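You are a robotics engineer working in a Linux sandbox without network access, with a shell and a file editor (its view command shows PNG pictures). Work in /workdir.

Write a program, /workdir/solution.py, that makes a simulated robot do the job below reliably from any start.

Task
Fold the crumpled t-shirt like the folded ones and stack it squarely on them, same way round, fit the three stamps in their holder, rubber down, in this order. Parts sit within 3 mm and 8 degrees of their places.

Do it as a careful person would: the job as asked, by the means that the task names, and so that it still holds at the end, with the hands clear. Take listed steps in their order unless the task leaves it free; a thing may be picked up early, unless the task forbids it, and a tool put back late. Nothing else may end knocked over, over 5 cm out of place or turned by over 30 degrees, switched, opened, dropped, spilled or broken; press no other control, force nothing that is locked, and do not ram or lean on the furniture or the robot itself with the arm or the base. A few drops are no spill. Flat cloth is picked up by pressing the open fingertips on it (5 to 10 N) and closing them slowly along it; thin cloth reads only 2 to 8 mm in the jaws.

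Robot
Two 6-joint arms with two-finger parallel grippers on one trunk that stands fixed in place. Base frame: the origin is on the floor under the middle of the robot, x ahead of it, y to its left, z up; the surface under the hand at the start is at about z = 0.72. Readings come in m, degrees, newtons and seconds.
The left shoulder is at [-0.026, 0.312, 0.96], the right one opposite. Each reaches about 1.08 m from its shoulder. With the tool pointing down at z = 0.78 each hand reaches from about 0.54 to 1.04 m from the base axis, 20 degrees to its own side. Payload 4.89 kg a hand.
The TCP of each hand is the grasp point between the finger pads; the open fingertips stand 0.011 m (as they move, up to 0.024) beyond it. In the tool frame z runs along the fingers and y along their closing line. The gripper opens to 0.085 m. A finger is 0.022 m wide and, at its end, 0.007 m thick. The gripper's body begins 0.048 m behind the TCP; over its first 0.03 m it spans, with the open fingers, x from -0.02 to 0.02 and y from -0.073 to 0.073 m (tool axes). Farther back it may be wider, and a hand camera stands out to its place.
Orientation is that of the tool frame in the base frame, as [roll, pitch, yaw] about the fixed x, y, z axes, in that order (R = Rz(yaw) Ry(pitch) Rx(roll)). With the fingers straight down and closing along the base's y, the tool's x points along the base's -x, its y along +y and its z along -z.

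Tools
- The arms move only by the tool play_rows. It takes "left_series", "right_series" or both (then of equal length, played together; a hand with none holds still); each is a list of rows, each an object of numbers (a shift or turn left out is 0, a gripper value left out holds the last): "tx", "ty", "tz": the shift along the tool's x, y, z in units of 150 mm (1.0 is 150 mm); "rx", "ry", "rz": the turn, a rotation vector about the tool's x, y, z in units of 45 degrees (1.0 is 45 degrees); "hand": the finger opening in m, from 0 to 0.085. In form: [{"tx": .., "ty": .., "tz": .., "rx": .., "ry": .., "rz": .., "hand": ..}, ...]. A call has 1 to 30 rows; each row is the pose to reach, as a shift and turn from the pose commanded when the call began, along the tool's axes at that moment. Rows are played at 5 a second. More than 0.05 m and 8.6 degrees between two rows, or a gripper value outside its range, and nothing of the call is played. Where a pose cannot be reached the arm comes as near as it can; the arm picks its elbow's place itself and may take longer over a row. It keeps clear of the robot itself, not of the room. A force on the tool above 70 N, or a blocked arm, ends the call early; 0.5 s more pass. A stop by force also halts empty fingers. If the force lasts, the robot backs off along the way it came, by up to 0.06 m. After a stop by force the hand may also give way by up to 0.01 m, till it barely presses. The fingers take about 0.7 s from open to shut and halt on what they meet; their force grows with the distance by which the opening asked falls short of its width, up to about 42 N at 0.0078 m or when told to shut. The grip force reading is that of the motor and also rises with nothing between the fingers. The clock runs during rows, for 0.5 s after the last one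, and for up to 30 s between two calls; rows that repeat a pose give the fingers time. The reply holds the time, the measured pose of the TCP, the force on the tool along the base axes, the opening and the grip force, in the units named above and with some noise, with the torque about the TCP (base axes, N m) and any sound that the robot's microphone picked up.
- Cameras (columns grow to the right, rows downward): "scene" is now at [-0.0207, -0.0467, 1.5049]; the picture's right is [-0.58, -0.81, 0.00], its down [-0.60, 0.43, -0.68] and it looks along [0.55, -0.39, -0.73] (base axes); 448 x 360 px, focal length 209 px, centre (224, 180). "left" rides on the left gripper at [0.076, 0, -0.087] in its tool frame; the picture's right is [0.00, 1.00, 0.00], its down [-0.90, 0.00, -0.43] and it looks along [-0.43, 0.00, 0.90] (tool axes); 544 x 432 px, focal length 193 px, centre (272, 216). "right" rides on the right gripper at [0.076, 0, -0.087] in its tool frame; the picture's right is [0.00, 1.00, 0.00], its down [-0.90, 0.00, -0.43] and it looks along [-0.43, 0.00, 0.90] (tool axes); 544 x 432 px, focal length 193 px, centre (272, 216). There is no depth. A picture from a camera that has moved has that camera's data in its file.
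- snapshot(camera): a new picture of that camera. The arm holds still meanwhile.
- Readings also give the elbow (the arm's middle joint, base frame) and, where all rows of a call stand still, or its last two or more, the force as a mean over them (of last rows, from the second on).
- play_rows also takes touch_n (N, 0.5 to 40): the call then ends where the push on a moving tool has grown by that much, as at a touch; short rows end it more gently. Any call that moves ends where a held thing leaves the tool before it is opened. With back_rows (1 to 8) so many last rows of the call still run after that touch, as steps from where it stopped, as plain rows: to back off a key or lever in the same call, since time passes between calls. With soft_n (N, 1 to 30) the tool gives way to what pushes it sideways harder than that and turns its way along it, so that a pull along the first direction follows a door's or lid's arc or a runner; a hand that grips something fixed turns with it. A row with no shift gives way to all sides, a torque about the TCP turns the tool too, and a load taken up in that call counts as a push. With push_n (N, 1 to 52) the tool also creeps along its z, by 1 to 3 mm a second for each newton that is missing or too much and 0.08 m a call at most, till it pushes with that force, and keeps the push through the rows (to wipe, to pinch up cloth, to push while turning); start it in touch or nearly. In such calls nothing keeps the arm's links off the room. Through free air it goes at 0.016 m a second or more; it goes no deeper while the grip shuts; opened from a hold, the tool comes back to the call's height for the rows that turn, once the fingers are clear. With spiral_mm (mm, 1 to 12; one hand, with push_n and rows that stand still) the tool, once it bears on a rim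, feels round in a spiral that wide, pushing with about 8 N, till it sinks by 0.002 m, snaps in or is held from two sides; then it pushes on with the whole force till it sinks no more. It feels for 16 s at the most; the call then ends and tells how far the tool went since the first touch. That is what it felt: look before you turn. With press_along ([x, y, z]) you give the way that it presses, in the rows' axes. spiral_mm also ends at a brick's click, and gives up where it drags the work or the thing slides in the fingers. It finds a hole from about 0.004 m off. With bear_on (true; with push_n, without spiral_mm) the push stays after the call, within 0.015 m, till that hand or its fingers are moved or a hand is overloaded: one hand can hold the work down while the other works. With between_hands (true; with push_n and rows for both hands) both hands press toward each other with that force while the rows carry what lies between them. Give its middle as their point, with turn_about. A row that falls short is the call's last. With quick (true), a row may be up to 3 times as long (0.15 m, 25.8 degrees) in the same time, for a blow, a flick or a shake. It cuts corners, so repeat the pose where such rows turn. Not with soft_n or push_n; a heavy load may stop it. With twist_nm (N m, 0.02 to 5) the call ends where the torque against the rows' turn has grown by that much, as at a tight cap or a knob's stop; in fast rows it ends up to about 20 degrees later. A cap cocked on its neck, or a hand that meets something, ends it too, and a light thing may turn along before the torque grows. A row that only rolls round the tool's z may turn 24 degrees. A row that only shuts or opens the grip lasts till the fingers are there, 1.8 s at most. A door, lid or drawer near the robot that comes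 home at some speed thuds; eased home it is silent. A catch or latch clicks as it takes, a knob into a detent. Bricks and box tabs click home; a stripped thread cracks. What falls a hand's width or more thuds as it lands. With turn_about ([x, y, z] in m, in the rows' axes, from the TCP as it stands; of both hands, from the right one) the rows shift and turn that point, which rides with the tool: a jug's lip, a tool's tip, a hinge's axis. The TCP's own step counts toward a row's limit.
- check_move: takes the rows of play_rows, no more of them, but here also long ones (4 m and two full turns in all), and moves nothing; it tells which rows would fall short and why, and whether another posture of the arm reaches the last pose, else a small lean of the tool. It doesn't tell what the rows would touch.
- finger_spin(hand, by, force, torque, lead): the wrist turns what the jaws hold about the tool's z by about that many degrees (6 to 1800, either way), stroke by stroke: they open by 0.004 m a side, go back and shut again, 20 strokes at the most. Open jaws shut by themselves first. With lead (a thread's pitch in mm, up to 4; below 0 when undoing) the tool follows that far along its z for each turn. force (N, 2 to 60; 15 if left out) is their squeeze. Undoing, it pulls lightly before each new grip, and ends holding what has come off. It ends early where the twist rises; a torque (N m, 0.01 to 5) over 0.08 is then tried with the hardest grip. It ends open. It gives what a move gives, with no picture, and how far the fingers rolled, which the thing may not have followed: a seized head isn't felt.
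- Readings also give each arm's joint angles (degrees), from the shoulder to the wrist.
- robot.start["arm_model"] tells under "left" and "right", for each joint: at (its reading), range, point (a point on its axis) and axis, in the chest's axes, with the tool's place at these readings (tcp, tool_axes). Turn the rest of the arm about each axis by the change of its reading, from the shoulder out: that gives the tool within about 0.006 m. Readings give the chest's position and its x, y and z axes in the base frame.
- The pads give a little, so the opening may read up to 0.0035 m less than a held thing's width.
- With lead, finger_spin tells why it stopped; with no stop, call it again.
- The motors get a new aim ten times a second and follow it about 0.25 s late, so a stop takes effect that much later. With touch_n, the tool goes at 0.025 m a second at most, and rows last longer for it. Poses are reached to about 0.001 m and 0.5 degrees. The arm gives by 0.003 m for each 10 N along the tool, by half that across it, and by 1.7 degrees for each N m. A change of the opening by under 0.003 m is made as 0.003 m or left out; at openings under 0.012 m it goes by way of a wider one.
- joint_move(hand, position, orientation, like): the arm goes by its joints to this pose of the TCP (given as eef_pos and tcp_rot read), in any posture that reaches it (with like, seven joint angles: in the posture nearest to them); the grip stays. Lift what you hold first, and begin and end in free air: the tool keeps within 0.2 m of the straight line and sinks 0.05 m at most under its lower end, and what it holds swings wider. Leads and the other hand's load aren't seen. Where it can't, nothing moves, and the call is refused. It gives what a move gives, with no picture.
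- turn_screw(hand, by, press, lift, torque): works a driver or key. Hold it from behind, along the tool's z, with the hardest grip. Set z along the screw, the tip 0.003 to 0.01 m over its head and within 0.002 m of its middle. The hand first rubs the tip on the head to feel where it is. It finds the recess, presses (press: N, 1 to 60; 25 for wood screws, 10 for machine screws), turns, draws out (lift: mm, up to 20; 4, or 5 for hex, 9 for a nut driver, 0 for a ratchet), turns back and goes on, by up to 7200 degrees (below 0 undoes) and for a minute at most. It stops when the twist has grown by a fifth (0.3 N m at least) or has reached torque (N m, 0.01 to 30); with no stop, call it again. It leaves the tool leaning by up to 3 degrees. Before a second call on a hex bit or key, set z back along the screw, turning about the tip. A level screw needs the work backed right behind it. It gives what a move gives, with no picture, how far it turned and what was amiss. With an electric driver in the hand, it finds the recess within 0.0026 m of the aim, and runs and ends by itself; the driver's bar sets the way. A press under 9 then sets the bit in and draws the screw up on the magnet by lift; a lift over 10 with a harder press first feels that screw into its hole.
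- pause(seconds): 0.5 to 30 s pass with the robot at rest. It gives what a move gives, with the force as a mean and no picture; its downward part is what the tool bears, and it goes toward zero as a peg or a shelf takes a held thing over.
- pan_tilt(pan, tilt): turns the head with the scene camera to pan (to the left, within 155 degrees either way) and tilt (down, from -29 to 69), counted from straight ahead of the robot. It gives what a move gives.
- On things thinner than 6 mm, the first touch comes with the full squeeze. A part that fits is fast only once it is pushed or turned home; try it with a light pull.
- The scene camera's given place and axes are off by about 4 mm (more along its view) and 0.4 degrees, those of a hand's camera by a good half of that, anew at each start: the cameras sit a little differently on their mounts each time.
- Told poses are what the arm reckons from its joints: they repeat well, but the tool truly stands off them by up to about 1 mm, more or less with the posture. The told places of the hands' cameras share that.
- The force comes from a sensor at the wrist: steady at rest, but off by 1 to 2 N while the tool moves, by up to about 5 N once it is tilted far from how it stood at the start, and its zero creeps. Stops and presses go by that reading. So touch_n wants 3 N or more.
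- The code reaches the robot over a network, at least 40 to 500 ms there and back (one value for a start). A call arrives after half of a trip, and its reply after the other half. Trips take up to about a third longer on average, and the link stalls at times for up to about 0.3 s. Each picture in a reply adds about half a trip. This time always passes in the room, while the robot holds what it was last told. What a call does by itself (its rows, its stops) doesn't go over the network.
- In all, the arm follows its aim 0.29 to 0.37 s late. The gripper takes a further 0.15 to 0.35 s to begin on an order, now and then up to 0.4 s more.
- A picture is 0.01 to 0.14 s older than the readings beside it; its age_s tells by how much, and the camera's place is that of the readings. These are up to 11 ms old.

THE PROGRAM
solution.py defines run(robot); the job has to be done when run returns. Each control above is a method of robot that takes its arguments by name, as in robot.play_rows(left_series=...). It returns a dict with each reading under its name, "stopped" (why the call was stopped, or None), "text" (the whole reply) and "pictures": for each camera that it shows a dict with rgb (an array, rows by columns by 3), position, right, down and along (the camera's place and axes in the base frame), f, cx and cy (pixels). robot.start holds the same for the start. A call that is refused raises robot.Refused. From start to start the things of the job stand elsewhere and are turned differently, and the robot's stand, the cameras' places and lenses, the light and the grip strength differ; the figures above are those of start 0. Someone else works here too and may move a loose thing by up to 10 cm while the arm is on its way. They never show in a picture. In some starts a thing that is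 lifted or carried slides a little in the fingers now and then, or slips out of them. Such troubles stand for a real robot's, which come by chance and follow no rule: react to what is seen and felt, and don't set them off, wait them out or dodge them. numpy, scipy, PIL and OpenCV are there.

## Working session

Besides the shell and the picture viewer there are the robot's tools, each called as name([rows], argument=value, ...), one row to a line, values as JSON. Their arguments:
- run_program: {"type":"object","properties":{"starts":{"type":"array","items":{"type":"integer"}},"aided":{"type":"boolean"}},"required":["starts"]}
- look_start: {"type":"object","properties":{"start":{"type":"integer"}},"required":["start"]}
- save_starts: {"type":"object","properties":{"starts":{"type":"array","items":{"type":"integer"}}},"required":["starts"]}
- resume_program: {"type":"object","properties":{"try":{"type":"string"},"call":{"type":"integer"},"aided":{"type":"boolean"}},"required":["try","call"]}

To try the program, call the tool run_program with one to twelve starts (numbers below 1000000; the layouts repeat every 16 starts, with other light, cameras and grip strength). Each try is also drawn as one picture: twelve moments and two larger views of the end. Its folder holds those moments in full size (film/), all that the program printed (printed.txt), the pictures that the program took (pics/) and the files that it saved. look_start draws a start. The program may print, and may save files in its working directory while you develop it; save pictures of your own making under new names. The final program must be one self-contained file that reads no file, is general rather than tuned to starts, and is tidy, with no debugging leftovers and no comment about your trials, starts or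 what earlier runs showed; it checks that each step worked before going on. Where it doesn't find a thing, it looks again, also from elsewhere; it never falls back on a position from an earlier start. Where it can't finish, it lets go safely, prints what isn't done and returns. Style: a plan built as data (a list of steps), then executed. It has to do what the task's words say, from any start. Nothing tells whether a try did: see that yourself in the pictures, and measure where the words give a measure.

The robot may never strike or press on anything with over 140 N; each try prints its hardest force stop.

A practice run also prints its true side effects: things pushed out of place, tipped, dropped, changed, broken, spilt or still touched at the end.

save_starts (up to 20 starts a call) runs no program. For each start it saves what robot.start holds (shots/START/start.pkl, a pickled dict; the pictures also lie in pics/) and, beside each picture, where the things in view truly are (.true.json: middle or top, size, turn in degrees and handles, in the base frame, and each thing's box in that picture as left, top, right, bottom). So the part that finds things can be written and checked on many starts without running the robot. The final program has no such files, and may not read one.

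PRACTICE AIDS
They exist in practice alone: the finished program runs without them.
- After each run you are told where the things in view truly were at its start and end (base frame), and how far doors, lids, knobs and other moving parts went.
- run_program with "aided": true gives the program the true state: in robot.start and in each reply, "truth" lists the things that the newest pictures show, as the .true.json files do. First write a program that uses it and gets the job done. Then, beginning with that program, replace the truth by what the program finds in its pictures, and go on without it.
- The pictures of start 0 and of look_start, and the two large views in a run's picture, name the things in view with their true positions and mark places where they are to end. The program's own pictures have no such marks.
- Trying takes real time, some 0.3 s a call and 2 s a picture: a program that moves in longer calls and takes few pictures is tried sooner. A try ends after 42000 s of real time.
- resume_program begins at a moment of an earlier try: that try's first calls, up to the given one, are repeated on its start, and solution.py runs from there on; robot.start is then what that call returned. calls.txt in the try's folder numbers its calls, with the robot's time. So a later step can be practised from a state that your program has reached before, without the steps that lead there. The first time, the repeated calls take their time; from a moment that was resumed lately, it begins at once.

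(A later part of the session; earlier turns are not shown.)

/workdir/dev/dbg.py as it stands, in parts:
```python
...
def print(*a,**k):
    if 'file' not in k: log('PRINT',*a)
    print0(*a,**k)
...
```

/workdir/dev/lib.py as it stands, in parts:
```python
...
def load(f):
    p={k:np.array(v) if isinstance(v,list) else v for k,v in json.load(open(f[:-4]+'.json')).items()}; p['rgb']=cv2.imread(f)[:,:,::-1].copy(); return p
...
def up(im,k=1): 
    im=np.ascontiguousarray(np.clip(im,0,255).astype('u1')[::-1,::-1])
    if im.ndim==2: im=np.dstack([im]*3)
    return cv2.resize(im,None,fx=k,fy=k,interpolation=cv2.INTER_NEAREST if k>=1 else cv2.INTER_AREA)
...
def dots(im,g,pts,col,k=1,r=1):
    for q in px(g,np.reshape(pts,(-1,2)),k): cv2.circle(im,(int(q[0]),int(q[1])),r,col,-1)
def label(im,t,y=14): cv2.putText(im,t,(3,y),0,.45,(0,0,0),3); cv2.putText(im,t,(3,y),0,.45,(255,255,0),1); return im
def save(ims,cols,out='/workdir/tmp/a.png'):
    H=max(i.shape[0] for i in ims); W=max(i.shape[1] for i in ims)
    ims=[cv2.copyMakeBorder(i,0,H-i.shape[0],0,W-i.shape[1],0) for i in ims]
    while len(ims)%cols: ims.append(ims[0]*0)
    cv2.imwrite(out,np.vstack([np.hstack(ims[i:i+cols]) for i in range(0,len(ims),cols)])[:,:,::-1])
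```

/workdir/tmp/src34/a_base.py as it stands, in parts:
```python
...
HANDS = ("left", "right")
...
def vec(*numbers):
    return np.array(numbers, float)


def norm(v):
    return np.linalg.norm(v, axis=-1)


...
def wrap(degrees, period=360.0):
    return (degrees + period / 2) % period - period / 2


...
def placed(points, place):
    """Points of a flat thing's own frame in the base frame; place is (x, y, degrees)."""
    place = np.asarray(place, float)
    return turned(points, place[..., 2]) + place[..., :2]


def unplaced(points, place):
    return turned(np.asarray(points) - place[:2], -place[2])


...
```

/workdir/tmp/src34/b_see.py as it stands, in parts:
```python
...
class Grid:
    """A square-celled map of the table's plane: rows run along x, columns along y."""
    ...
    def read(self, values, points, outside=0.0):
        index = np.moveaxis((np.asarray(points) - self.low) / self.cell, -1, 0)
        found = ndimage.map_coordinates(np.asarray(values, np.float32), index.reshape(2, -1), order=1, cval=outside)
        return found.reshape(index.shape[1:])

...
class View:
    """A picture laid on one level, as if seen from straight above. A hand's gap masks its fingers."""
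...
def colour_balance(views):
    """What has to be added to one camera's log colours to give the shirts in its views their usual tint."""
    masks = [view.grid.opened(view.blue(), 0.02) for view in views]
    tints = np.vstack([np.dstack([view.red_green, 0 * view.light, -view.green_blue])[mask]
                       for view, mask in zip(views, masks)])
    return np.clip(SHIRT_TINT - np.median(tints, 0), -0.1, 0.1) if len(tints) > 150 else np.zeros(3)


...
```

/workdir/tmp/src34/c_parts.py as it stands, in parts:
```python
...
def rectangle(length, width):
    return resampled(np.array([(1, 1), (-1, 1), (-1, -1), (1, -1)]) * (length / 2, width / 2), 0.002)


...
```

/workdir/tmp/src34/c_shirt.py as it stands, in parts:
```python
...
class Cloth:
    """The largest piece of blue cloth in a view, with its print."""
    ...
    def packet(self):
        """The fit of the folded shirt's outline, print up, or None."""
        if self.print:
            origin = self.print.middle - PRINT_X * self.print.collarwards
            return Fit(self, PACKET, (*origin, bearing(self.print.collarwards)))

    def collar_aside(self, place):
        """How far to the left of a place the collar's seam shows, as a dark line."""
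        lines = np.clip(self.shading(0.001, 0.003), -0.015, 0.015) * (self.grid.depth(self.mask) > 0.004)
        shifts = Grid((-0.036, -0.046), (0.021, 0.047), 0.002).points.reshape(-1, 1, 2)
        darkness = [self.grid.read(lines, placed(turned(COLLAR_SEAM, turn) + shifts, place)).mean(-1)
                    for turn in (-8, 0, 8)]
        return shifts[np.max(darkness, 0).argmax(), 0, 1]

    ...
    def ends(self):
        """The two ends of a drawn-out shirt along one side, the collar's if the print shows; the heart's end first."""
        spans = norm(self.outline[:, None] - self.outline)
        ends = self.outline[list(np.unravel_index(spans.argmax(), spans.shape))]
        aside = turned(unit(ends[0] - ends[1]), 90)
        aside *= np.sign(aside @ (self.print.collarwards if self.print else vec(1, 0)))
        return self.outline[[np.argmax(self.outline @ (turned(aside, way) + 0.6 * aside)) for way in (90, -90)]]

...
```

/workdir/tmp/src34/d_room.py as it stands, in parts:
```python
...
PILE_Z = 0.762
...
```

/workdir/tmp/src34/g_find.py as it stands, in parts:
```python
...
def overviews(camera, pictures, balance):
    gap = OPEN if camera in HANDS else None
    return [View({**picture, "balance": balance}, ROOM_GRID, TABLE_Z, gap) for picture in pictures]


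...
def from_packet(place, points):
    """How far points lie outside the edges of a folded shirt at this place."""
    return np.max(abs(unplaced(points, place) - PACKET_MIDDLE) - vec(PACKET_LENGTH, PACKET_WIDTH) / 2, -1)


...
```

run_program(starts=[193,194,195,196,198,200,201,202,203,205,206,207], aided=false)

```text
start 193: the program ran to its end; ended at 505 s after 198 calls; force stops 0; side effects: none; picture: runs/034_start193/film.png
truly, at the start (base frame, m): blue t-shirt middle [0.362, -0.058, 0.755], its own corners (two of the hem, then the upper outer ends) [[0.321, -0.079, 0.723], [0.362, -0.072, 0.721], [0.43, -0.11, 0.721], [0.308, 0.031, 0.721]], the middle of its top edge [0.407, -0.027, 0.727], 21% lying open; square stamp middle [0.479, 0.431, 0.736], turned 176.0 degrees; round stamp middle [0.515, 0.659, 0.736], turned -97.0 degrees; oblong stamp middle [0.515, 0.524, 0.736], turned 156.0 degrees; folded blue t-shirt middle [0.333, 0.603, 0.751], turned -89.0 degrees; folded blue t-shirt middle [0.344, 0.596, 0.73], turned -91.0 degrees
truly, at the end (base frame, m): blue t-shirt middle [0.314, 0.604, 0.776], its own corners (two of the hem, then the upper outer ends) [[0.405, 0.663, 0.771], [0.386, 0.563, 0.773], [0.328, 0.585, 0.774], [0.345, 0.667, 0.776]], the middle of its top edge [0.428, 0.608, 0.763], 27% lying open; square stamp middle [0.604, 0.675, 0.742], turned -180.0 degrees; round stamp middle [0.605, 0.595, 0.742], turned -96.0 degrees; oblong stamp middle [0.605, 0.521, 0.742], turned 90.0 degrees
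fit the oblong stamp: the oblong stamp is not where it was seen
All steps are done.

start 194: the program ran to its end; ended at 580 s after 223 calls; force stops 0; side effects: none; picture: runs/034_start194/film.png
truly, at the start (base frame, m): blue t-shirt middle [0.385, -0.039, 0.755], its own corners (two of the hem, then the upper outer ends) [[0.339, -0.042, 0.723], [0.379, -0.051, 0.721], [0.426, -0.114, 0.721], [0.372, 0.064, 0.721]], the middle of its top edge [0.439, -0.029, 0.726], 21% lying open; square stamp middle [0.56, 0.57, 0.736], turned -78.0 degrees; round stamp middle [0.568, 0.74, 0.736], turned -101.0 degrees; oblong stamp middle [0.68, 0.457, 0.736], turned 18.0 degrees; folded blue t-shirt middle [0.382, 0.668, 0.751], turned -86.0 degrees; folded blue t-shirt middle [0.395, 0.663, 0.73], turned -89.0 degrees; gift crate leaflet middle [0.691, -0.28, 0.853], turned 90.0 degrees
truly, at the end (base frame, m): blue t-shirt middle [0.373, 0.654, 0.775], its own corners (two of the hem, then the upper outer ends) [[0.448, 0.707, 0.767], [0.449, 0.604, 0.766], [0.386, 0.649, 0.774], [0.382, 0.717, 0.771]], the middle of its top edge [0.493, 0.668, 0.763], 28% lying open; square stamp middle [0.655, 0.725, 0.742], turned -90.0 degrees; round stamp middle [0.655, 0.645, 0.742], turned -101.0 degrees; oblong stamp middle [0.654, 0.571, 0.742], turned 90.0 degrees
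make room to fold: the oblong stamp is not where it was seen
All steps are done.

start 195: the program ran to its end; ended at 439 s after 165 calls; force stops 0; side effects: none; picture: runs/034_start195/film.png
truly, at the start (base frame, m): blue t-shirt middle [0.429, -0.774, 0.755], its own corners (two of the hem, then the upper outer ends) [[0.385, -0.789, 0.723], [0.427, -0.787, 0.721], [0.488, -0.835, 0.721], [0.388, -0.678, 0.721]], the middle of its top edge [0.478, -0.749, 0.727], 21% lying open; square stamp middle [0.573, -0.381, 0.736], turned 99.0 degrees; round stamp middle [0.568, -0.068, 0.736], turned -85.0 degrees; oblong stamp middle [0.571, -0.22, 0.736], turned 106.0 degrees; folded blue t-shirt middle [0.383, -0.147, 0.751], turned -89.0 degrees; folded blue t-shirt middle [0.394, -0.154, 0.73], turned -91.0 degrees
truly, at the end (base frame, m): blue t-shirt middle [0.381, -0.147, 0.775], its own corners (two of the hem, then the upper outer ends) [[0.466, -0.105, 0.77], [0.456, -0.188, 0.768], [0.42, -0.114, 0.786], [0.394, -0.117, 0.772]], the middle of its top edge [0.497, -0.153, 0.763], 29% lying open; square stamp middle [0.656, -0.075, 0.742], turned 90.0 degrees; round stamp middle [0.655, -0.155, 0.742], turned -89.0 degrees; oblong stamp middle [0.655, -0.229, 0.742], turned 90.0 degrees
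fit the round stamp: the round stamp is not where it was seen
All steps are done.

start 196: the program ran to its end; ended at 737 s after 294 calls; force stops 0; side effects: none; picture: runs/034_start196/film.png
truly, at the start (base frame, m): blue t-shirt middle [0.363, -0.822, 0.755], its own corners (two of the hem, then the upper outer ends) [[0.317, -0.821, 0.723], [0.356, -0.833, 0.721], [0.398, -0.9, 0.721], [0.357, -0.718, 0.721]], the middle of its top edge [0.417, -0.815, 0.726], 21% lying open; square stamp middle [0.486, -0.327, 0.736], turned 167.0 degrees; round stamp middle [0.578, -0.001, 0.736], turned 61.0 degrees; oblong stamp middle [0.574, -0.116, 0.736], turned 7.0 degrees; folded blue t-shirt middle [0.385, -0.129, 0.751], turned -84.0 degrees; folded blue t-shirt middle [0.399, -0.132, 0.73], turned -87.0 degrees
truly, at the end (base frame, m): blue t-shirt middle [0.381, -0.128, 0.776], its own corners (two of the hem, then the upper outer ends) [[0.442, -0.044, 0.766], [0.459, -0.171, 0.768], [0.421, -0.113, 0.773], [0.432, -0.066, 0.773]], the middle of its top edge [0.494, -0.119, 0.765], 29% lying open; square stamp middle [0.655, -0.025, 0.742], turned 180.0 degrees; round stamp middle [0.655, -0.105, 0.742], turned 60.0 degrees; oblong stamp middle [0.655, -0.18, 0.742], turned 90.0 degrees
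check the stack: a part of the shirt sticks out
All steps are done.

start 198: the program ran to its end; ended at 635 s after 247 calls; force stops 0; side effects: none; picture: runs/034_start198/film.png
truly, at the start (base frame, m): blue t-shirt middle [0.852, -0.318, 0.755], its own corners (two of the hem, then the upper outer ends) [[0.816, -0.346, 0.723], [0.854, -0.331, 0.721], [0.928, -0.357, 0.721], [0.783, -0.24, 0.721]], the middle of its top edge [0.891, -0.279, 0.726], 21% lying open; square stamp middle [0.684, 0.273, 0.736], turned -48.0 degrees; round stamp middle [0.445, 0.363, 0.736], turned -51.0 degrees; oblong stamp middle [0.535, 0.168, 0.736], turned -61.0 degrees; gift crate middle [0.845, 0.548, 0.741], turned 135.0 degrees
truly, at the end (base frame, m): blue t-shirt middle [0.331, 0.196, 0.777], its own corners (two of the hem, then the upper outer ends) [[0.326, 0.331, 0.762], [0.417, 0.214, 0.767], [0.359, 0.183, 0.773], [0.302, 0.249, 0.779]], the middle of its top edge [0.418, 0.274, 0.763], 28% lying open; square stamp middle [0.481, 0.445, 0.742], turned -45.0 degrees; round stamp middle [0.537, 0.389, 0.742], turned -51.0 degrees; oblong stamp middle [0.59, 0.337, 0.742], turned -45.0 degrees
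fit the square stamp: a move ended early (stopped in row 6 (left hand): the held thing left the tool; the commanded pose is now the measured one)
All steps are done.

start 200: the program ran to its end; ended at 512 s after 191 calls; force stops 0; side effects: none; picture: runs/034_start200/film.png
truly, at the start (base frame, m): blue t-shirt middle [0.392, -0.117, 0.755], its own corners (two of the hem, then the upper outer ends) [[0.348, -0.132, 0.723], [0.39, -0.13, 0.721], [0.451, -0.178, 0.721], [0.351, -0.021, 0.721]], the middle of its top edge [0.441, -0.092, 0.727], 21% lying open; square stamp middle [0.592, 0.339, 0.736], turned -30.0 degrees; round stamp middle [0.564, 0.628, 0.736], turned -96.0 degrees; oblong stamp middle [0.552, 0.505, 0.736], turned -2.0 degrees; folded blue t-shirt middle [0.378, 0.56, 0.751], turned -87.0 degrees; folded blue t-shirt middle [0.39, 0.553, 0.73], turned -90.0 degrees
truly, at the end (base frame, m): blue t-shirt middle [0.359, 0.556, 0.775], its own corners (two of the hem, then the upper outer ends) [[0.455, 0.6, 0.77], [0.459, 0.509, 0.767], [0.393, 0.516, 0.772], [0.387, 0.605, 0.773]], the middle of its top edge [0.469, 0.56, 0.765], 25% lying open; square stamp middle [0.655, 0.624, 0.742], turned 0.0 degrees; round stamp middle [0.655, 0.545, 0.742], turned -97.0 degrees; oblong stamp middle [0.656, 0.472, 0.742], turned -90.0 degrees
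All steps are done.

start 201: the program ran to its end; ended at 914 s after 329 calls; force stops 0; side effects: none; picture: runs/034_start201/film.png
truly, at the start (base frame, m): blue t-shirt middle [0.364, -0.062, 0.755], its own corners (two of the hem, then the upper outer ends) [[0.318, -0.063, 0.723], [0.358, -0.074, 0.721], [0.402, -0.139, 0.721], [0.355, 0.042, 0.721]], the middle of its top edge [0.418, -0.053, 0.726], 21% lying open; square stamp middle [0.424, 0.517, 0.736], turned -64.0 degrees; round stamp middle [0.523, 0.738, 0.736], turned -113.0 degrees; oblong stamp middle [0.55, 0.418, 0.736], turned 35.0 degrees; gift crate leaflet middle [0.641, -0.23, 0.853], turned 90.0 degrees; short divider middle [0.83, -0.075, 0.751], turned 180.0 degrees; short divider middle [0.83, -0.135, 0.751], turned 180.0 degrees; folded blue t-shirt middle [0.333, 0.703, 0.751], turned -89.0 degrees; folded blue t-shirt middle [0.344, 0.696, 0.73], turned -91.0 degrees; long divider middle [0.875, -0.195, 0.751], turned 180.0 degrees
truly, at the end (base frame, m): blue t-shirt middle [0.323, 0.699, 0.776], its own corners (two of the hem, then the upper outer ends) [[0.401, 0.777, 0.763], [0.387, 0.669, 0.767], [0.351, 0.661, 0.786], [0.361, 0.779, 0.78]], the middle of its top edge [0.441, 0.708, 0.763], 28% lying open; square stamp middle [0.605, 0.774, 0.742], turned -91.0 degrees; round stamp middle [0.605, 0.695, 0.742], turned -113.0 degrees; oblong stamp middle [0.606, 0.621, 0.742], turned 90.0 degrees
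fold the hem end over: a move ended early (out of reach)
stack the shirt on the pile: the folded shirt lies out of reach
All steps are done.

start 202: the program ran to its end; ended at 558 s after 210 calls; force stops 0; side effects: none; picture: runs/034_start202/film.png
truly, at the start (base frame, m): blue t-shirt middle [0.344, -0.027, 0.755], its own corners (two of the hem, then the upper outer ends) [[0.298, -0.021, 0.723], [0.336, -0.037, 0.721], [0.371, -0.108, 0.721], [0.35, 0.078, 0.721]], the middle of its top edge [0.399, -0.026, 0.726], 21% lying open; square stamp middle [0.608, 0.462, 0.736], turned 132.0 degrees; round stamp middle [0.467, 0.739, 0.736], turned -77.0 degrees; oblong stamp middle [0.465, 0.614, 0.736], turned -21.0 degrees; folded blue t-shirt middle [0.283, 0.653, 0.751], turned -89.0 degrees; folded blue t-shirt middle [0.294, 0.646, 0.73], turned -91.0 degrees; gift crate leaflet middle [0.591, -0.28, 0.853], turned 90.0 degrees; short divider middle [0.78, -0.125, 0.751], turned 180.0 degrees; short divider middle [0.78, -0.185, 0.751], turned 180.0 degrees
truly, at the end (base frame, m): blue t-shirt middle [0.26, 0.647, 0.776], its own corners (two of the hem, then the upper outer ends) [[0.337, 0.749, 0.756], [0.342, 0.606, 0.766], [0.272, 0.624, 0.775], [0.285, 0.687, 0.774]], the middle of its top edge [0.376, 0.643, 0.763], 28% lying open; square stamp middle [0.555, 0.725, 0.742], turned 90.0 degrees; round stamp middle [0.555, 0.645, 0.742], turned -78.0 degrees; oblong stamp middle [0.555, 0.572, 0.742], turned -90.0 degrees
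All steps are done.

start 203: the program ran to its end; ended at 365 s after 152 calls; force stops 0; side effects: none; picture: runs/034_start203/film.png
truly, at the start (base frame, m): blue t-shirt middle [0.424, -0.176, 0.755], its own corners (two of the hem, then the upper outer ends) [[0.379, -0.186, 0.723], [0.421, -0.189, 0.721], [0.477, -0.243, 0.721], [0.394, -0.076, 0.721]], the middle of its top edge [0.476, -0.156, 0.726], 21% lying open; square stamp middle [0.606, 0.388, 0.736], turned -104.0 degrees; round stamp middle [0.565, 0.624, 0.736], turned -83.0 degrees; oblong stamp middle [0.572, 0.698, 0.736], turned 159.0 degrees; folded blue t-shirt middle [0.38, 0.557, 0.751], turned -90.0 degrees; folded blue t-shirt middle [0.391, 0.549, 0.73], turned -92.0 degrees
truly, at the end (base frame, m): blue t-shirt middle [0.36, 0.556, 0.776], its own corners (two of the hem, then the upper outer ends) [[0.436, 0.609, 0.767], [0.457, 0.501, 0.766], [0.368, 0.571, 0.785], [0.384, 0.595, 0.77]], the middle of its top edge [0.469, 0.551, 0.763], 26% lying open; square stamp middle [0.655, 0.624, 0.742], turned -90.0 degrees; round stamp middle [0.655, 0.545, 0.742], turned -84.0 degrees; oblong stamp middle [0.655, 0.47, 0.742], turned 90.0 degrees
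All steps are done.

start 205: the program ran to its end; ended at 1232 s after 414 calls; force stops 0; side effects: none; picture: runs/034_start205/film.png
truly, at the start (base frame, m): blue t-shirt middle [0.355, -0.019, 0.755], its own corners (two of the hem, then the upper outer ends) [[0.311, -0.006, 0.723], [0.346, -0.028, 0.721], [0.369, -0.103, 0.721], [0.377, 0.083, 0.721]], the middle of its top edge [0.41, -0.026, 0.727], 21% lying open; square stamp middle [0.584, 0.48, 0.736], turned -152.0 degrees; round stamp middle [0.522, 0.744, 0.736], turned -80.0 degrees; oblong stamp middle [0.47, 0.445, 0.736], turned -130.0 degrees; folded blue t-shirt middle [0.333, 0.703, 0.751], turned -89.0 degrees; folded blue t-shirt middle [0.344, 0.696, 0.73], turned -91.0 degrees; gift crate leaflet middle [0.641, -0.23, 0.853], turned 90.0 degrees
truly, at the end (base frame, m): blue t-shirt middle [0.323, 0.701, 0.776], its own corners (two of the hem, then the upper outer ends) [[0.405, 0.753, 0.765], [0.385, 0.637, 0.763], [0.347, 0.644, 0.777], [0.362, 0.753, 0.781]], the middle of its top edge [0.445, 0.714, 0.763], 29% lying open; square stamp middle [0.606, 0.774, 0.742], turned -180.0 degrees; round stamp middle [0.605, 0.695, 0.742], turned -80.0 degrees; oblong stamp middle [0.604, 0.62, 0.742], turned -90.0 degrees
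stack the shirt on the pile: the folded shirt lies out of reach
check the stack: a part of the shirt sticks out
fit the oblong stamp: a move ended early (stopped in row 6 (left hand): the held thing left the tool; the commanded pose is now the measured one)
All steps are done.

start 206: the program ran to its end; ended at 530 s after 194 calls; force stops 0; side effects: none; picture: runs/034_start206/film.png
truly, at the start (base frame, m): blue t-shirt middle [0.41, -0.075, 0.755], its own corners (two of the hem, then the upper outer ends) [[0.364, -0.077, 0.723], [0.404, -0.087, 0.721], [0.45, -0.151, 0.721], [0.398, 0.028, 0.721]], the middle of its top edge [0.464, -0.065, 0.726], 21% lying open; square stamp middle [0.532, 0.336, 0.736], turned -26.0 degrees; round stamp middle [0.512, 0.667, 0.736], turned -88.0 degrees; oblong stamp middle [0.52, 0.607, 0.736], turned 100.0 degrees; folded blue t-shirt middle [0.33, 0.577, 0.751], turned -86.0 degrees; folded blue t-shirt middle [0.344, 0.572, 0.73], turned -89.0 degrees
truly, at the end (base frame, m): blue t-shirt middle [0.3, 0.575, 0.775], its own corners (two of the hem, then the upper outer ends) [[0.392, 0.63, 0.769], [0.39, 0.541, 0.767], [0.319, 0.544, 0.772], [0.323, 0.624, 0.777]], the middle of its top edge [0.417, 0.578, 0.763], 27% lying open; square stamp middle [0.605, 0.675, 0.742], turned 0.0 degrees; round stamp middle [0.605, 0.596, 0.742], turned -89.0 degrees; oblong stamp middle [0.604, 0.521, 0.742], turned 90.0 degrees
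All steps are done.

start 207: the program ran to its end; ended at 576 s after 218 calls; force stops 0; side effects: none; picture: runs/034_start207/film.png
truly, at the start (base frame, m): blue t-shirt middle [0.326, -0.047, 0.755], its own corners (two of the hem, then the upper outer ends) [[0.28, -0.042, 0.723], [0.319, -0.057, 0.721], [0.355, -0.127, 0.721], [0.329, 0.058, 0.721]], the middle of its top edge [0.381, -0.044, 0.726], 21% lying open; square stamp middle [0.588, 0.328, 0.736], turned 171.0 degrees; round stamp middle [0.523, 0.706, 0.736], turned -83.0 degrees; oblong stamp middle [0.523, 0.525, 0.736], turned 13.0 degrees; folded blue t-shirt middle [0.333, 0.603, 0.751], turned -89.0 degrees; folded blue t-shirt middle [0.344, 0.596, 0.73], turned -91.0 degrees
truly, at the end (base frame, m): blue t-shirt middle [0.323, 0.607, 0.776], its own corners (two of the hem, then the upper outer ends) [[0.4, 0.663, 0.765], [0.394, 0.54, 0.767], [0.349, 0.587, 0.767], [0.346, 0.66, 0.775]], the middle of its top edge [0.444, 0.6, 0.763], 28% lying open; square stamp middle [0.605, 0.675, 0.742], turned -180.0 degrees; round stamp middle [0.605, 0.595, 0.742], turned -83.0 degrees; oblong stamp middle [0.606, 0.521, 0.742], turned 90.0 degrees
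All steps are done.
```

```bash
cd /workdir; cmp solution.py tmp/solution34.py && echo same; ls runs/034_start193 runs/034_start193/film | head -40; ls runs/034_start193/pics | tail -12; for d in runs/034_*; do echo $d $(ls $d/pics | wc -l) $(ls $d/film | wc -l); done
```

```text
same
runs/034_start193:
calls.txt
film
film.png
pics
printed.txt
solution.py

runs/034_start193/film:
00_0s.png
01_11s.png
02_57s.png
03_75s.png
04_123s.png
05_175s.png
06_223s.png
07_268s.png
08_316s.png
09_372s.png
10_437s.png
11_505s.png
209_left.json
209_left.png
211_left.json
211_left.png
213_left.json
213_left.png
215_left.json
215_left.png
217_left.json
217_left.png
229_left.json
229_left.png
runs/034_start193 132 12
runs/034_start194 156 12
runs/034_start195 102 12
runs/034_start196 164 12
runs/034_start198 154 12
runs/034_start200 124 12
runs/034_start201 192 12
runs/034_start202 132 12
runs/034_start203 92 12
runs/034_start205 238 12
runs/034_start206 128 12
runs/034_start207 136 12
```

View /workdir/runs/034_start193/film.png

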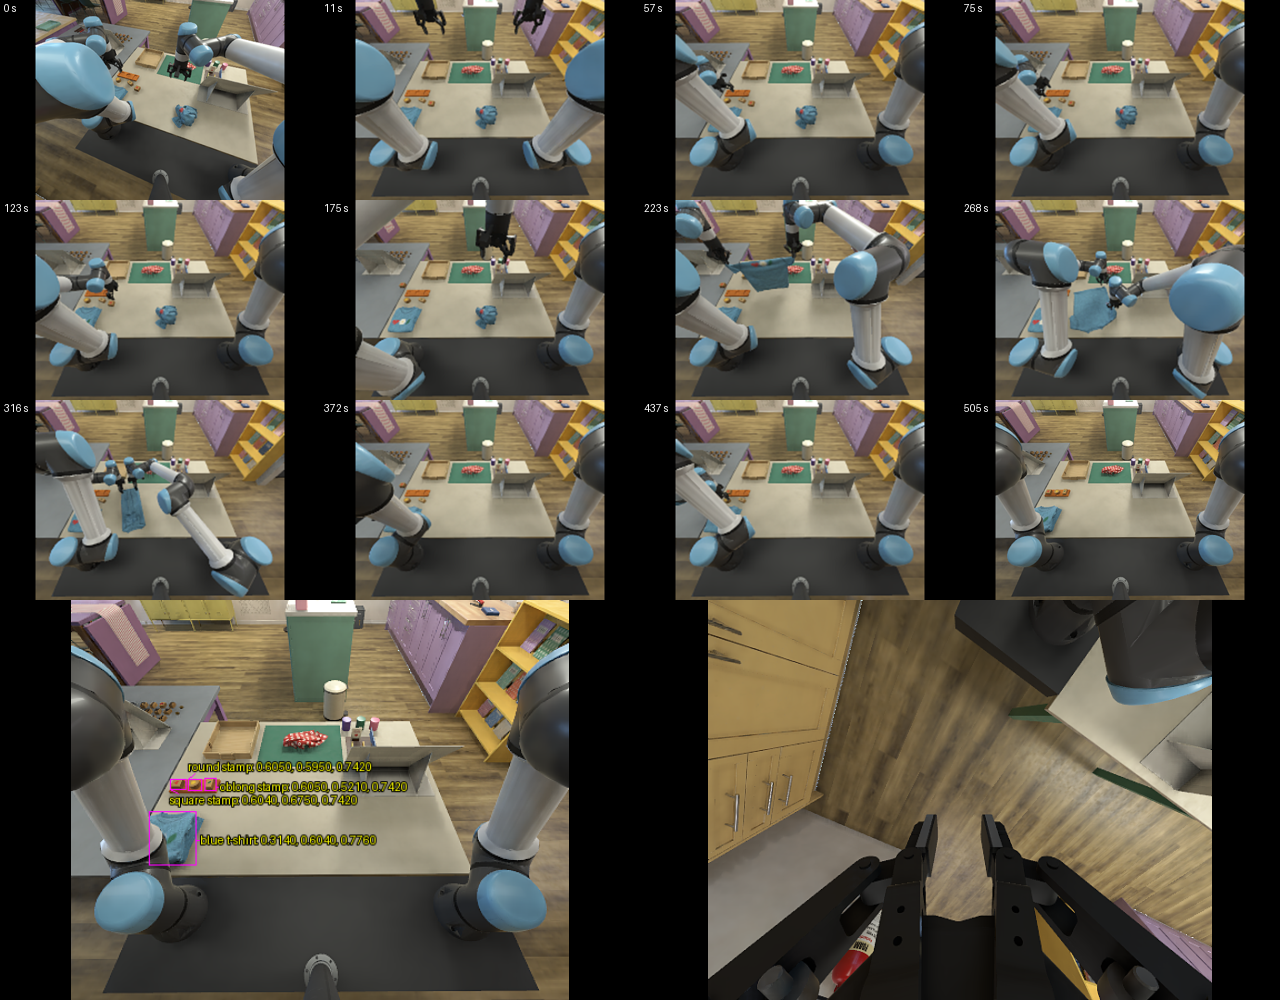

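```bash
cd /workdir; cat dev/fin.py; cat dev/lib.py; cat runs/034_start203/pics/$(ls runs/034_start203/pics | grep json | tail -1); echo; tail -n 30 runs/034_start203/calls.txt; ls runs/034_start203/pics | grep png | tr '\n' ' '
```

```text
# fin.py run: last view of each stack against the pile's true box
exec(open('/workdir/dev/lib.py').read())
PILES={1:(.333,.603,-89),15:(.333,.603,-89),2:(.382,.668,-86),9:(.333,.703,-89),13:(.333,.703,-89),10:(.283,.653,-89),12:(.383,.653,-89),14:(.33,.577,-86),0:(.376,-.15,-89),3:(.383,-.147,-89),5:(.383,-.147,-89)}
for f in glob.glob('/workdir/shots/*/*.true.json')+glob.glob('/workdir/shots/*/pics/*.true.json'):
    L=int(f.split('shots/')[1].split('/')[0])%16
    j=json.load(open(f)); j=j if isinstance(j,list) else j.get('things',j.get('truth',[]))
    for t in j:
        if t['name']=='folded blue t-shirt' and t['centre'][2]>.74: PILES.setdefault(L,(*t['centre'][:2],t['yaw']))
print(PILES)
class G2:
    def __init__(s,pl,h,c): g=Grid((-h,-h),(h,h),c); s.own=g; s.points=placed(g.points,pl); s.cell=c
ims=[]
for d in [d for r in sys.argv[1:] for d in sorted(glob.glob("/workdir/runs/%03d_start%s"%(int(r.split(":")[0]),r.split(":")[1] if ":" in r else "*")))]:
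    st=int(d.split('start')[1]); fs=sorted(glob.glob(d+'/s*stack_seen*png'))
    if not fs or st%16 not in PILES: print('none',st); continue
    p=load(fs[-1]); pl=vec(*PILES[st%16])+(0,0,90)
    g=G2(pl,.17,.0007); im=up(View(p,g,.778).rgb); dots(im,g.own,rectangle(.229,.189)[0][::2],(255,0,0),1,0)
    ims.append(label(np.ascontiguousarray(im),str(st)))
save(ims,4)
import glob,json,sys,pickle,os,time
for f in sorted(glob.glob('/workdir/src/*.py')): exec(compile(open(f).read(),f,'exec'))
np.set_printoptions(precision=4,suppress=True,linewidth=200)
def load(f):
    p={k:np.array(v) if isinstance(v,list) else v for k,v in json.load(open(f[:-4]+'.json')).items()}; p['rgb']=cv2.imread(f)[:,:,::-1].copy(); return p
def shot(run,s,pat): return sorted(glob.glob(f'/workdir/runs/{run:03d}_start{s}/s*{pat}*png'))
def truth(f): return json.load(open(os.path.dirname(f)+'/true'+os.path.basename(f)[1:4]+'.json'))
def up(im,k=1): 
    im=np.ascontiguousarray(np.clip(im,0,255).astype('u1')[::-1,::-1])
    if im.ndim==2: im=np.dstack([im]*3)
    return cv2.resize(im,None,fx=k,fy=k,interpolation=cv2.INTER_NEAREST if k>=1 else cv2.INTER_AREA)
def px(g,p,k=1):
    n=np.array(g.points.shape[:2]); i=(n-.5-(np.asarray(p)-g.low)/g.cell)*k
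    return np.round(i[...,::-1]).astype(int)
def dots(im,g,pts,col,k=1,r=1):
    for q in px(g,np.reshape(pts,(-1,2)),k): cv2.circle(im,(int(q[0]),int(q[1])),r,col,-1)
def label(im,t,y=14): cv2.putText(im,t,(3,y),0,.45,(0,0,0),3); cv2.putText(im,t,(3,y),0,.45,(255,255,0),1); return im
def save(ims,cols,out='/workdir/tmp/a.png'):
    H=max(i.shape[0] for i in ims); W=max(i.shape[1] for i in ims)
    ims=[cv2.copyMakeBorder(i,0,H-i.shape[0],0,W-i.shape[1],0) for i in ims]
    while len(ims)%cols: ims.append(ims[0]*0)
    cv2.imwrite(out,np.vstack([np.hstack(ims[i:i+cols]) for i in range(0,len(ims),cols)])[:,:,::-1])
{"position": [0.579, 0.5416, 1.0948], "right": [-0.1039, 0.9946, -0.0011], "down": [0.8994, 0.0944, 0.4269], "along": [0.4246, 0.0433, -0.9043], "f": 192.7, "cx": 272.0, "cy": 216.0, "age_s": 0.035}
123 308.5 s snapshot
124 310.1 s play_rows
125 312.0 s play_rows
126 313.6 s play_rows
127 315.6 s play_rows
128 317.9 s play_rows
129 320.2 s play_rows
130 323.6 s play_rows
131 325.7 s play_rows
132 327.1 s play_rows
133 329.2 s play_rows
134 329.4 s snapshot
135 331.7 s play_rows
136 331.8 s snapshot
137 335.1 s play_rows
138 335.3 s snapshot
139 338.9 s play_rows
140 339.0 s snapshot
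141 340.5 s play_rows
142 342.4 s play_rows
143 343.8 s play_rows
144 347.5 s play_rows
145 349.8 s play_rows
146 353.1 s play_rows
147 356.1 s play_rows
148 358.3 s play_rows
149 359.8 s play_rows
150 362.1 s play_rows
151 362.5 s snapshot
152 365.2 s play_rows
000_left.png 000_right.png 000_scene.png 002_left.png 003_right.png 006_scene.png 008_left.png 009_right.png 011_left.png 012_right.png 015_left.png 016_right.png 018_left.png 022_right.png 026_right.png 035_left.png 039_right.png 050_left.png 054_right.png 062_left.png 066_right.png 072_left.png 076_right.png 082_left.png 086_right.png 092_left.png 094_left.png 098_right.png 106_left.png 117_left.png 119_left.png 121_left.png 123_left.png 126_left.png 128_left.png 130_left.png 132_left.png 144_left.png 147_left.png 149_left.png 151_left.png 163_left.png 165_left.png 168_left.png 170_left.png 182_left.png 
```

```bash
cd /workdir; sed -n '/^def stack_shirt/,$p' src/i_fold.py; grep -n "PACKET" src/c_shirt.py
```

```text
def stack_shirt(work):
    """Lifts the folded shirt with both hands and lays it on the pile, print up."""
    cloth = find_shirt(work)
    if not cloth:
        return
    packet = packet_on_table(work)
    if not packet:
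        raise Spoilt("the shirt has come unfolded")
    work.pile = find_pile(work, placed(PACKET_MIDDLE, work.pile))
    place = Fit(cloth, FOLD_END, packet.place).place
    way = stacking_way(work, tracks_at(lifting_tracks(unplaced(cloth.outline, place)), place))
    if way.margin < HARDLY:
        raise Spoilt("the folded shirt lies out of reach")
    work.pinch(way, CROSS_SPAN)
    work.carry(*legs_of(way.poses, GENTLE, 0, 1), *legs_of(way.poses, 0.3, 1, 2))
    work.carry(*legs_of(way.poses, 0.15, 2))
    work.release(sweep=0.04)
    work.move(*legs_of({hand: p[4 * BETWEEN + 1::-1] for hand, p in way.poses.items()}, BRISK, 0, 3))


def stack_seen(work):
    return Cloth(work.look(placed(PACKET_MIDDLE, work.pile), 0.33, PILE_Z + 0.02, 0.3, 0.0015))


def stacked(work):
    """The shirt on the pile, and its place; it has to lie there folded, print up."""
    cloth = stack_seen(work)
    fit = neat(cloth, cloth.packet())
    if not fit or abs(wrap(fit.place[2] - work.pile[2])) > 20:
        raise Spoilt("the shirt has come unfolded on the pile")
    return cloth, fit.place


def square_up(work):
    """Where the collar lies off the pile's middle, draws a shoulder outwards; the cloth springs back a little."""
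    for allowed in (0.016, 0.021):
        cloth, _ = stacked(work)
        aside = cloth.collar_aside(work.pile)
        outwards, outline = vec(0, -np.sign(aside)), unplaced(cloth.outline, work.pile)
        overhang = (outline[abs(outline[:, 0] + 0.06) < 0.02] @ outwards).max() - PACKET_WIDTH / 2
        if abs(aside) < allowed or overhang > 0.008:
            return
        start = pinch_pose(vec(-0.065, aside) + 0.088 * outwards, -outwards, z=PILE_Z + 0.004)
        track = [start, raised(start, 0.014), start + pose((0.7 * abs(aside) + 0.007) * outwards, 0.016)]
        way = best_way(work.room, tracks_at([track], work.pile))
        if way.margin > BARELY:
            work.cloth = cloth
            work.pinch(way, CROSS_SPAN)
            work.move(*legs_of(way.poses, 0.06))
            work.release(sweep=0.035)


def pat_down(work):
    """Pats the shirt on the pile flat, first along its middle and then to both sides of it."""
    pats = list(itertools.product((0.03, 0.08), PAT_SPOTS))
    track = [pose(spot, PILE_Z + height + fingertip(gap) - fingertip(0))
             for gap, spot in pats for height in (0.072, 0.032, 0.012, 0.072)]
    way = best_way(work.room, tracks_at([track[-1], *track], work.pile))
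    work.travel({hand: poses[0] for hand, poses in way.poses.items()})
    for i, (gap, _) in enumerate(pats):
        work.move(*(leg for k, speed in enumerate((GENTLE, 0.12, 0.05, GENTLE), 4 * i)
                    for leg in legs_of(way.poses, speed, k, k + 1, dict.fromkeys(way.poses, gap))))


def check_stack(work):
    cloth, place = stacked(work)
    if from_pile(work, cloth.outline).max() > 0.025 or abs(wrap(place[2] - work.pile[2])) > 8:
        raise Spoilt("the shirt does not lie squarely on the pile")
    if from_packet(place, cloth.outline).max() > 0.018:
        raise Spoilt("a part of the shirt sticks out")
7:PACKET_LENGTH, PACKET_WIDTH = 0.215, 0.184
8:PACKET_MIDDLE, PRINT_X = vec(-PACKET_LENGTH / 2, 0), -0.144
11:FOLDED_SIDE = NECKLINE + [(-0.028, PACKET_WIDTH / 2), (-SHIRT_LENGTH, 0.079)]
13:PACKET_SIDE = FOLDED_SIDE[:-1] + [(-PACKET_LENGTH, 0.088)]
14:DOUBLED_SIDE = [(-0.004, 0.0), (-0.004, 0.06), (-0.012, 0.09), (-0.2, PACKET_WIDTH / 2)]
38:PACKET = pattern(PACKET_SIDE, PACKET_SIDE)
136:            return Fit(self, PACKET, (*origin, bearing(self.print.collarwards)))
```

```bash
cd /workdir; cat > dev/fin2.py <<'EOF'
# fin2.py run: last view of each stack against the pile's true box, from a plain run's own pictures
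exec(open('/workdir/dev/lib.py').read())
PILES={1:(.333,.603,-89),15:(.333,.603,-89),2:(.382,.668,-86),9:(.333,.703,-89),13:(.333,.703,-89),10:(.283,.653,-89),12:(.383,.653,-89),14:(.33,.577,-86),0:(.376,-.15,-89),3:(.383,-.147,-89),5:(.383,-.147,-89),4:(.385,-.129,-84),8:(.378,.56,-87),11:(.38,.557,-90)}
for f in glob.glob('/workdir/shots/*/pics/*.true.json'):
    L=int(f.split('shots/')[1].split('/')[0])%16
    for t in json.load(open(f))['things']:
        if t['name']=='folded blue t-shirt' and t['centre'][2]>.74: PILES.setdefault(L,(*t['centre'][:2],t['yaw']))
class G2:
    def __init__(s,pl,h,c): g=Grid((-h,-h),(h,h),c); s.own=g; s.points=placed(g.points,pl); s.cell=c
ims=[]; ends=[]
for d in sorted(glob.glob("/workdir/runs/%03d_start*"%int(sys.argv[1]))):
    st=int(d.split('start')[1]); fs=[f for f in sorted(glob.glob(d+'/pics/*.png')) if 'scene' not in f]; ps=[load(f) for f in fs]
    for c in HANDS:
        b=colour_balance(overviews(c,[p for f,p in zip(fs,ps) if c in os.path.basename(f)][1:5],0))
        for f,p in zip(fs,ps):
            if c in os.path.basename(f): p['balance']=b
    def tool(p):
        z=.9025*p['along']-.4307*p['down']; x=-.4307*p['along']-.9025*p['down']; return p['position']-.076*x+.087*z,z
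    def aim(p,h): t,z=tool(p); return t+h*z
    first=next(p for p in ps if abs(aim(p,.33)[2]-(PILE_Z-.004))<.004); c=aim(first,.33)[:2]
    c0=Cloth(View(first,Grid(c-.26,c+.26,.0015),PILE_Z-.004,.085)); pile=c0.packet().place
    pl=vec(*PILES[st%16])+(0,0,90) if st%16 in PILES else vec(*placed(vec(-.107,0),pile),pile[2])
    k=max(i for i,p in enumerate(ps) if abs(aim(p,.33)[2]-(PILE_Z+.02))<.004 and norm(aim(p,.33)[:2]-pl[:2])<.03); p=ps[k]
    cl=Cloth(View(p,Grid(pl[:2]-.3,pl[:2]+.3,.0015),PILE_Z+.02,.085)); fit=cl.packet(); o=unplaced(cl.outline,pl); o0=unplaced(c0.outline,pl)
    print(st,os.path.basename(fs[k]),'beyond pile box mm: collar %+.0f fold %+.0f left %+.0f right %+.0f'%tuple(1000*vec(o[:,0].max()-.1145,-o[:,0].min()-.1145,o[:,1].max()-.0945,-o[:,1].min()-.0945)),
      '| bare pile %+.0f %+.0f %+.0f %+.0f'%tuple(1000*vec(o0[:,0].max()-.1145,-o0[:,0].min()-.1145,o0[:,1].max()-.0945,-o0[:,1].min()-.0945)),'| turn %.1f collar aside %.0f out of own box %.0f'%(wrap(fit.place[2]-pl[2]),1000*cl.collar_aside(pile),1000*from_packet(fit.place,cl.outline).max()))
    g=G2(pl,.16,.0007); im=up(View(p,g,.778).rgb); dots(im,g.own,rectangle(.229,.189)[0][::2],(255,0,0),1,0)
    ims.append(label(np.ascontiguousarray(im),str(st))); ends.append(label(ps[-1]['rgb'][:330,52:492].copy(),str(st)))
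g=G2(pl,.16,.0007); im=up(View(first,g,.758).rgb); dots(im,g.own,rectangle(.229,.189)[0][::2],(255,0,0),1,0); cv2.imwrite('/workdir/tmp/pile.png',im[:,:,::-1])
save(ims,4); save(ends,4,'/workdir/tmp/b.png')
EOF
python dev/fin2.py 34
```

```text
193 157_left.png beyond pile box mm: collar -15 fold +7 left +6 right -2 | bare pile -9 -3 -2 -3 | turn 2.2 collar aside 2 out of own box 7
194 190_left.png beyond pile box mm: collar -7 fold -1 left -12 right +17 | bare pile -13 -3 -5 -3 | turn 0.9 collar aside -6 out of own box 9
195 124_left.png beyond pile box mm: collar +4 fold -9 left +8 right +4 | bare pile -10 -6 -2 -8 | turn -1.6 collar aside -10 out of own box 11
196 275_left.png beyond pile box mm: collar -1 fold -5 left +11 right +7 | bare pile -9 -4 -3 -6 | turn -4.3 collar aside -16 out of own box 18Traceback (most recent call last):
  File "/workdir/dev/fin2.py", line 21, in <module>
    c0=Cloth(View(first,Grid(c-.26,c+.26,.0015),PILE_Z-.004,.085)); pile=c0.packet().place
  File "/workdir/src/c_shirt.py", line 92, in __init__
    raise Setback("the shirt is not in view")
Setback: the shirt is not in view
```

View /workdir/tmp/a.png

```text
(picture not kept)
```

View /workdir/tmp/b.png

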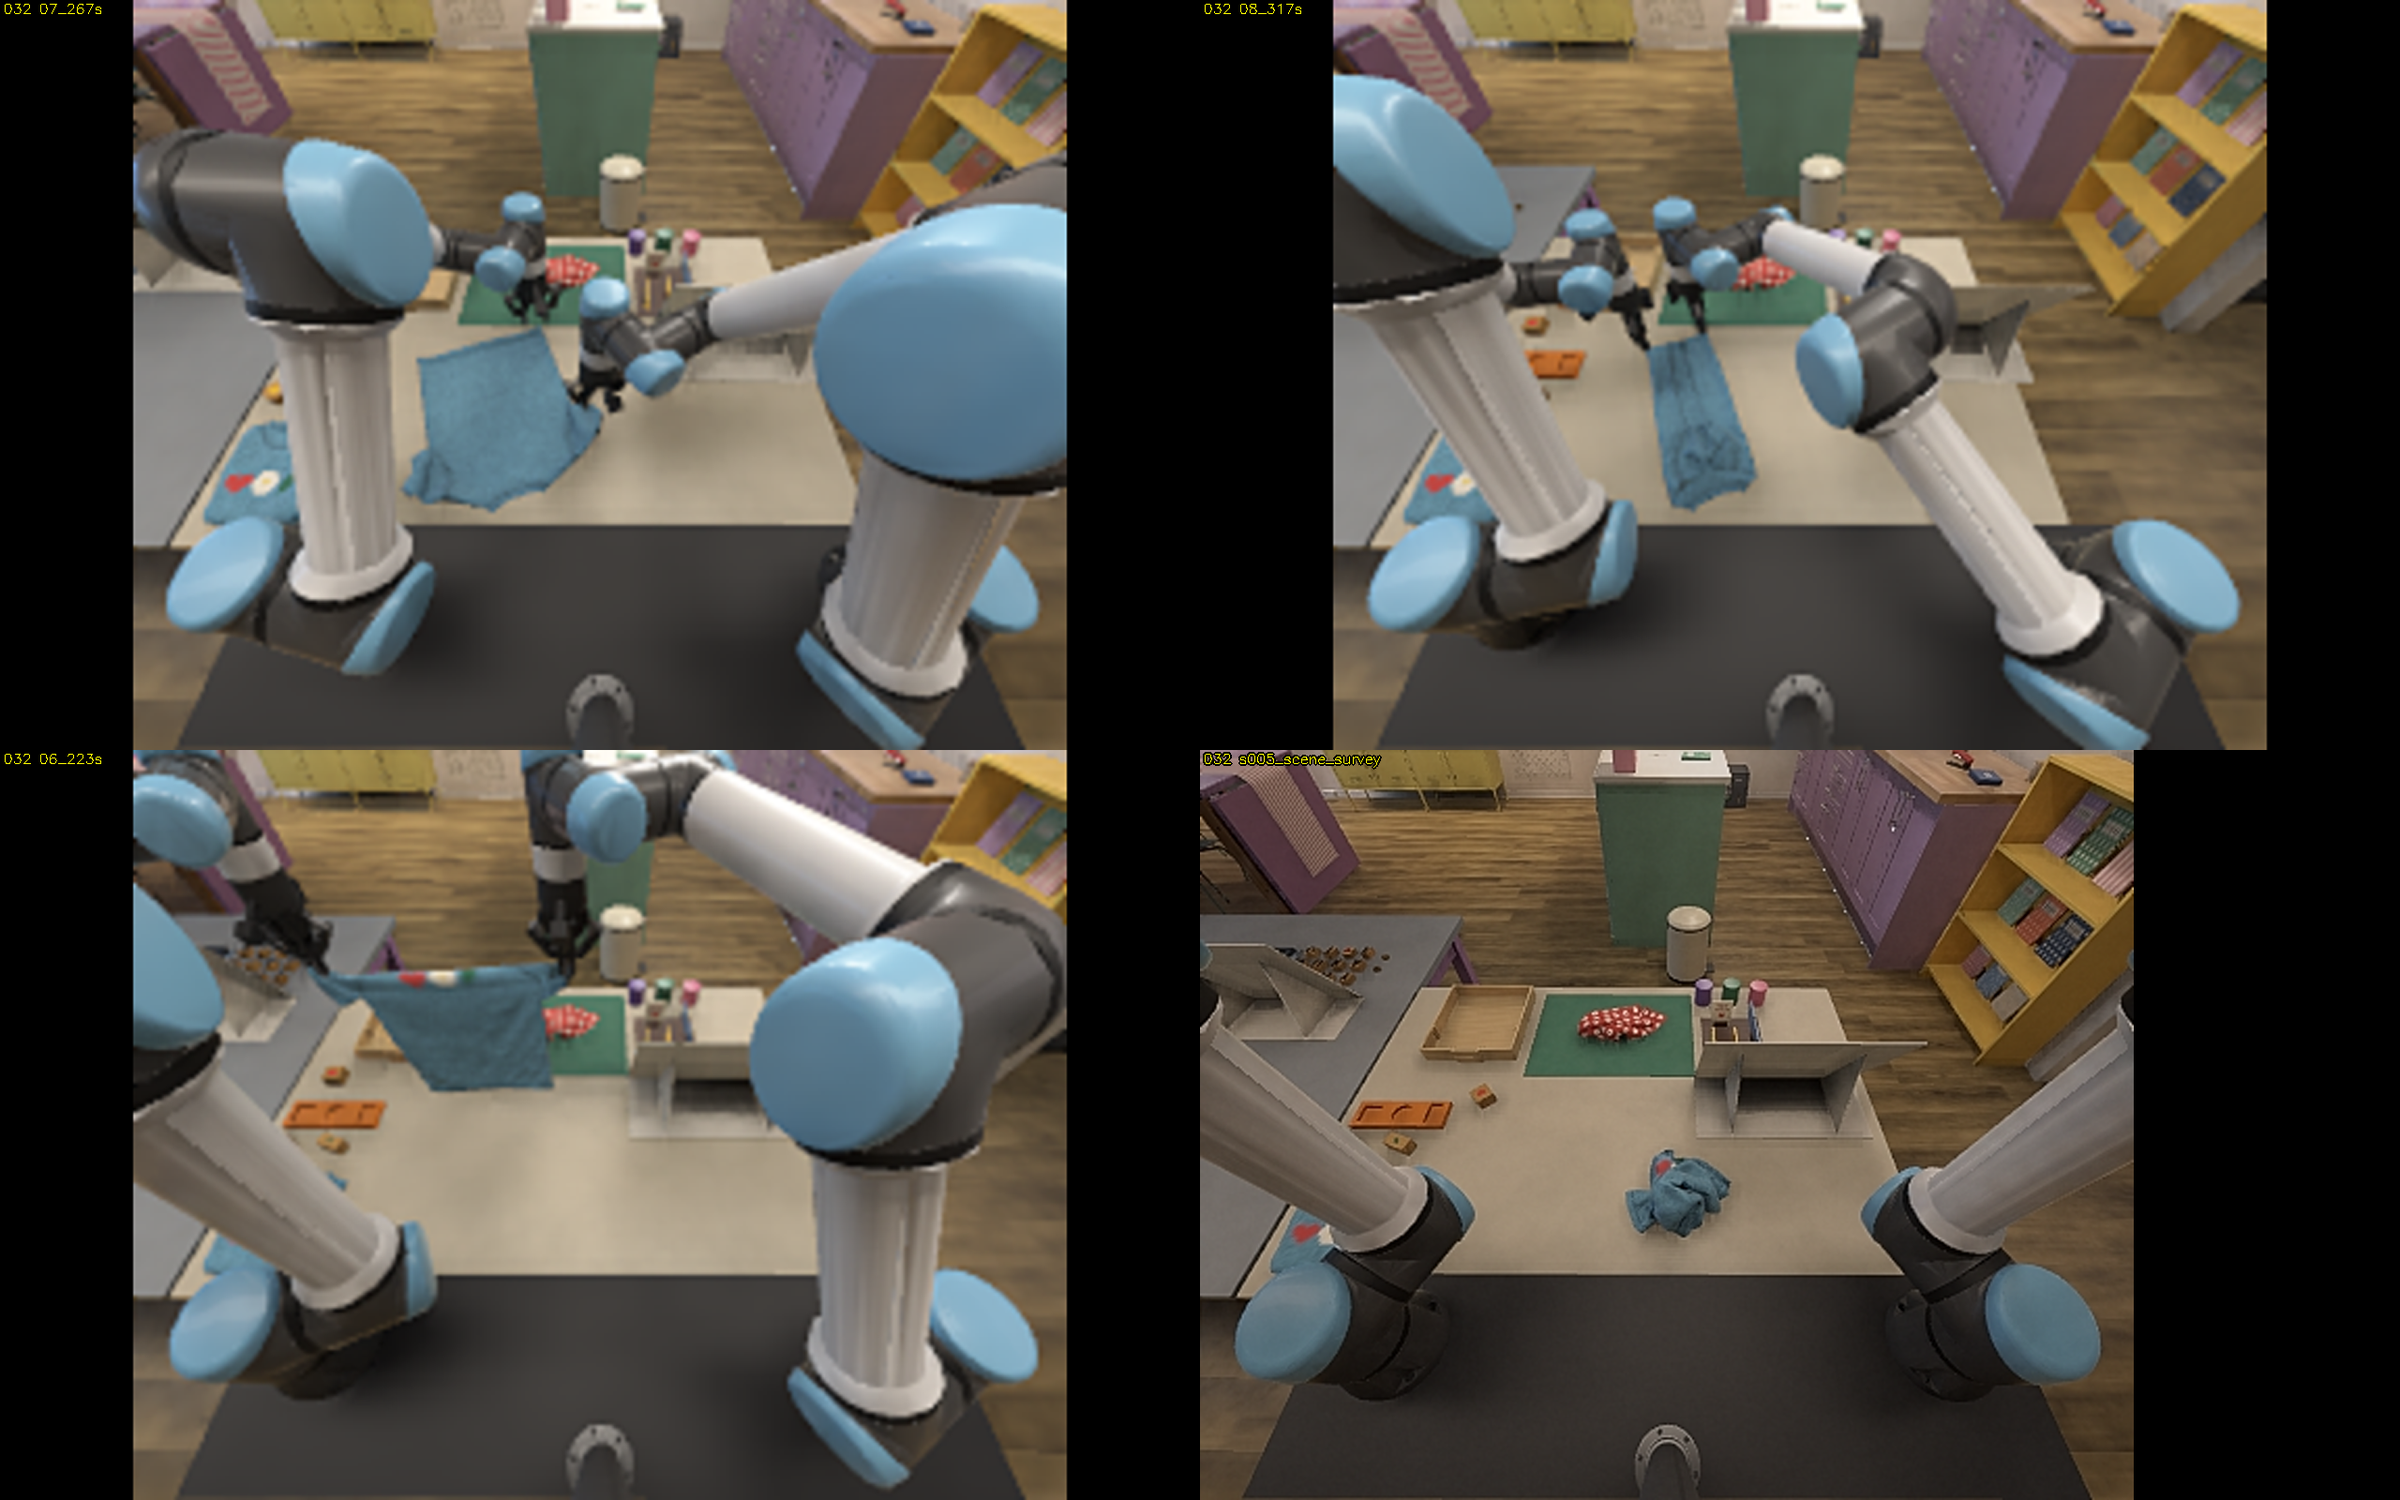

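View /workdir/tmp/pile.png

```text
The path /workdir/tmp/pile.png does not exist. Please provide a valid path.
```

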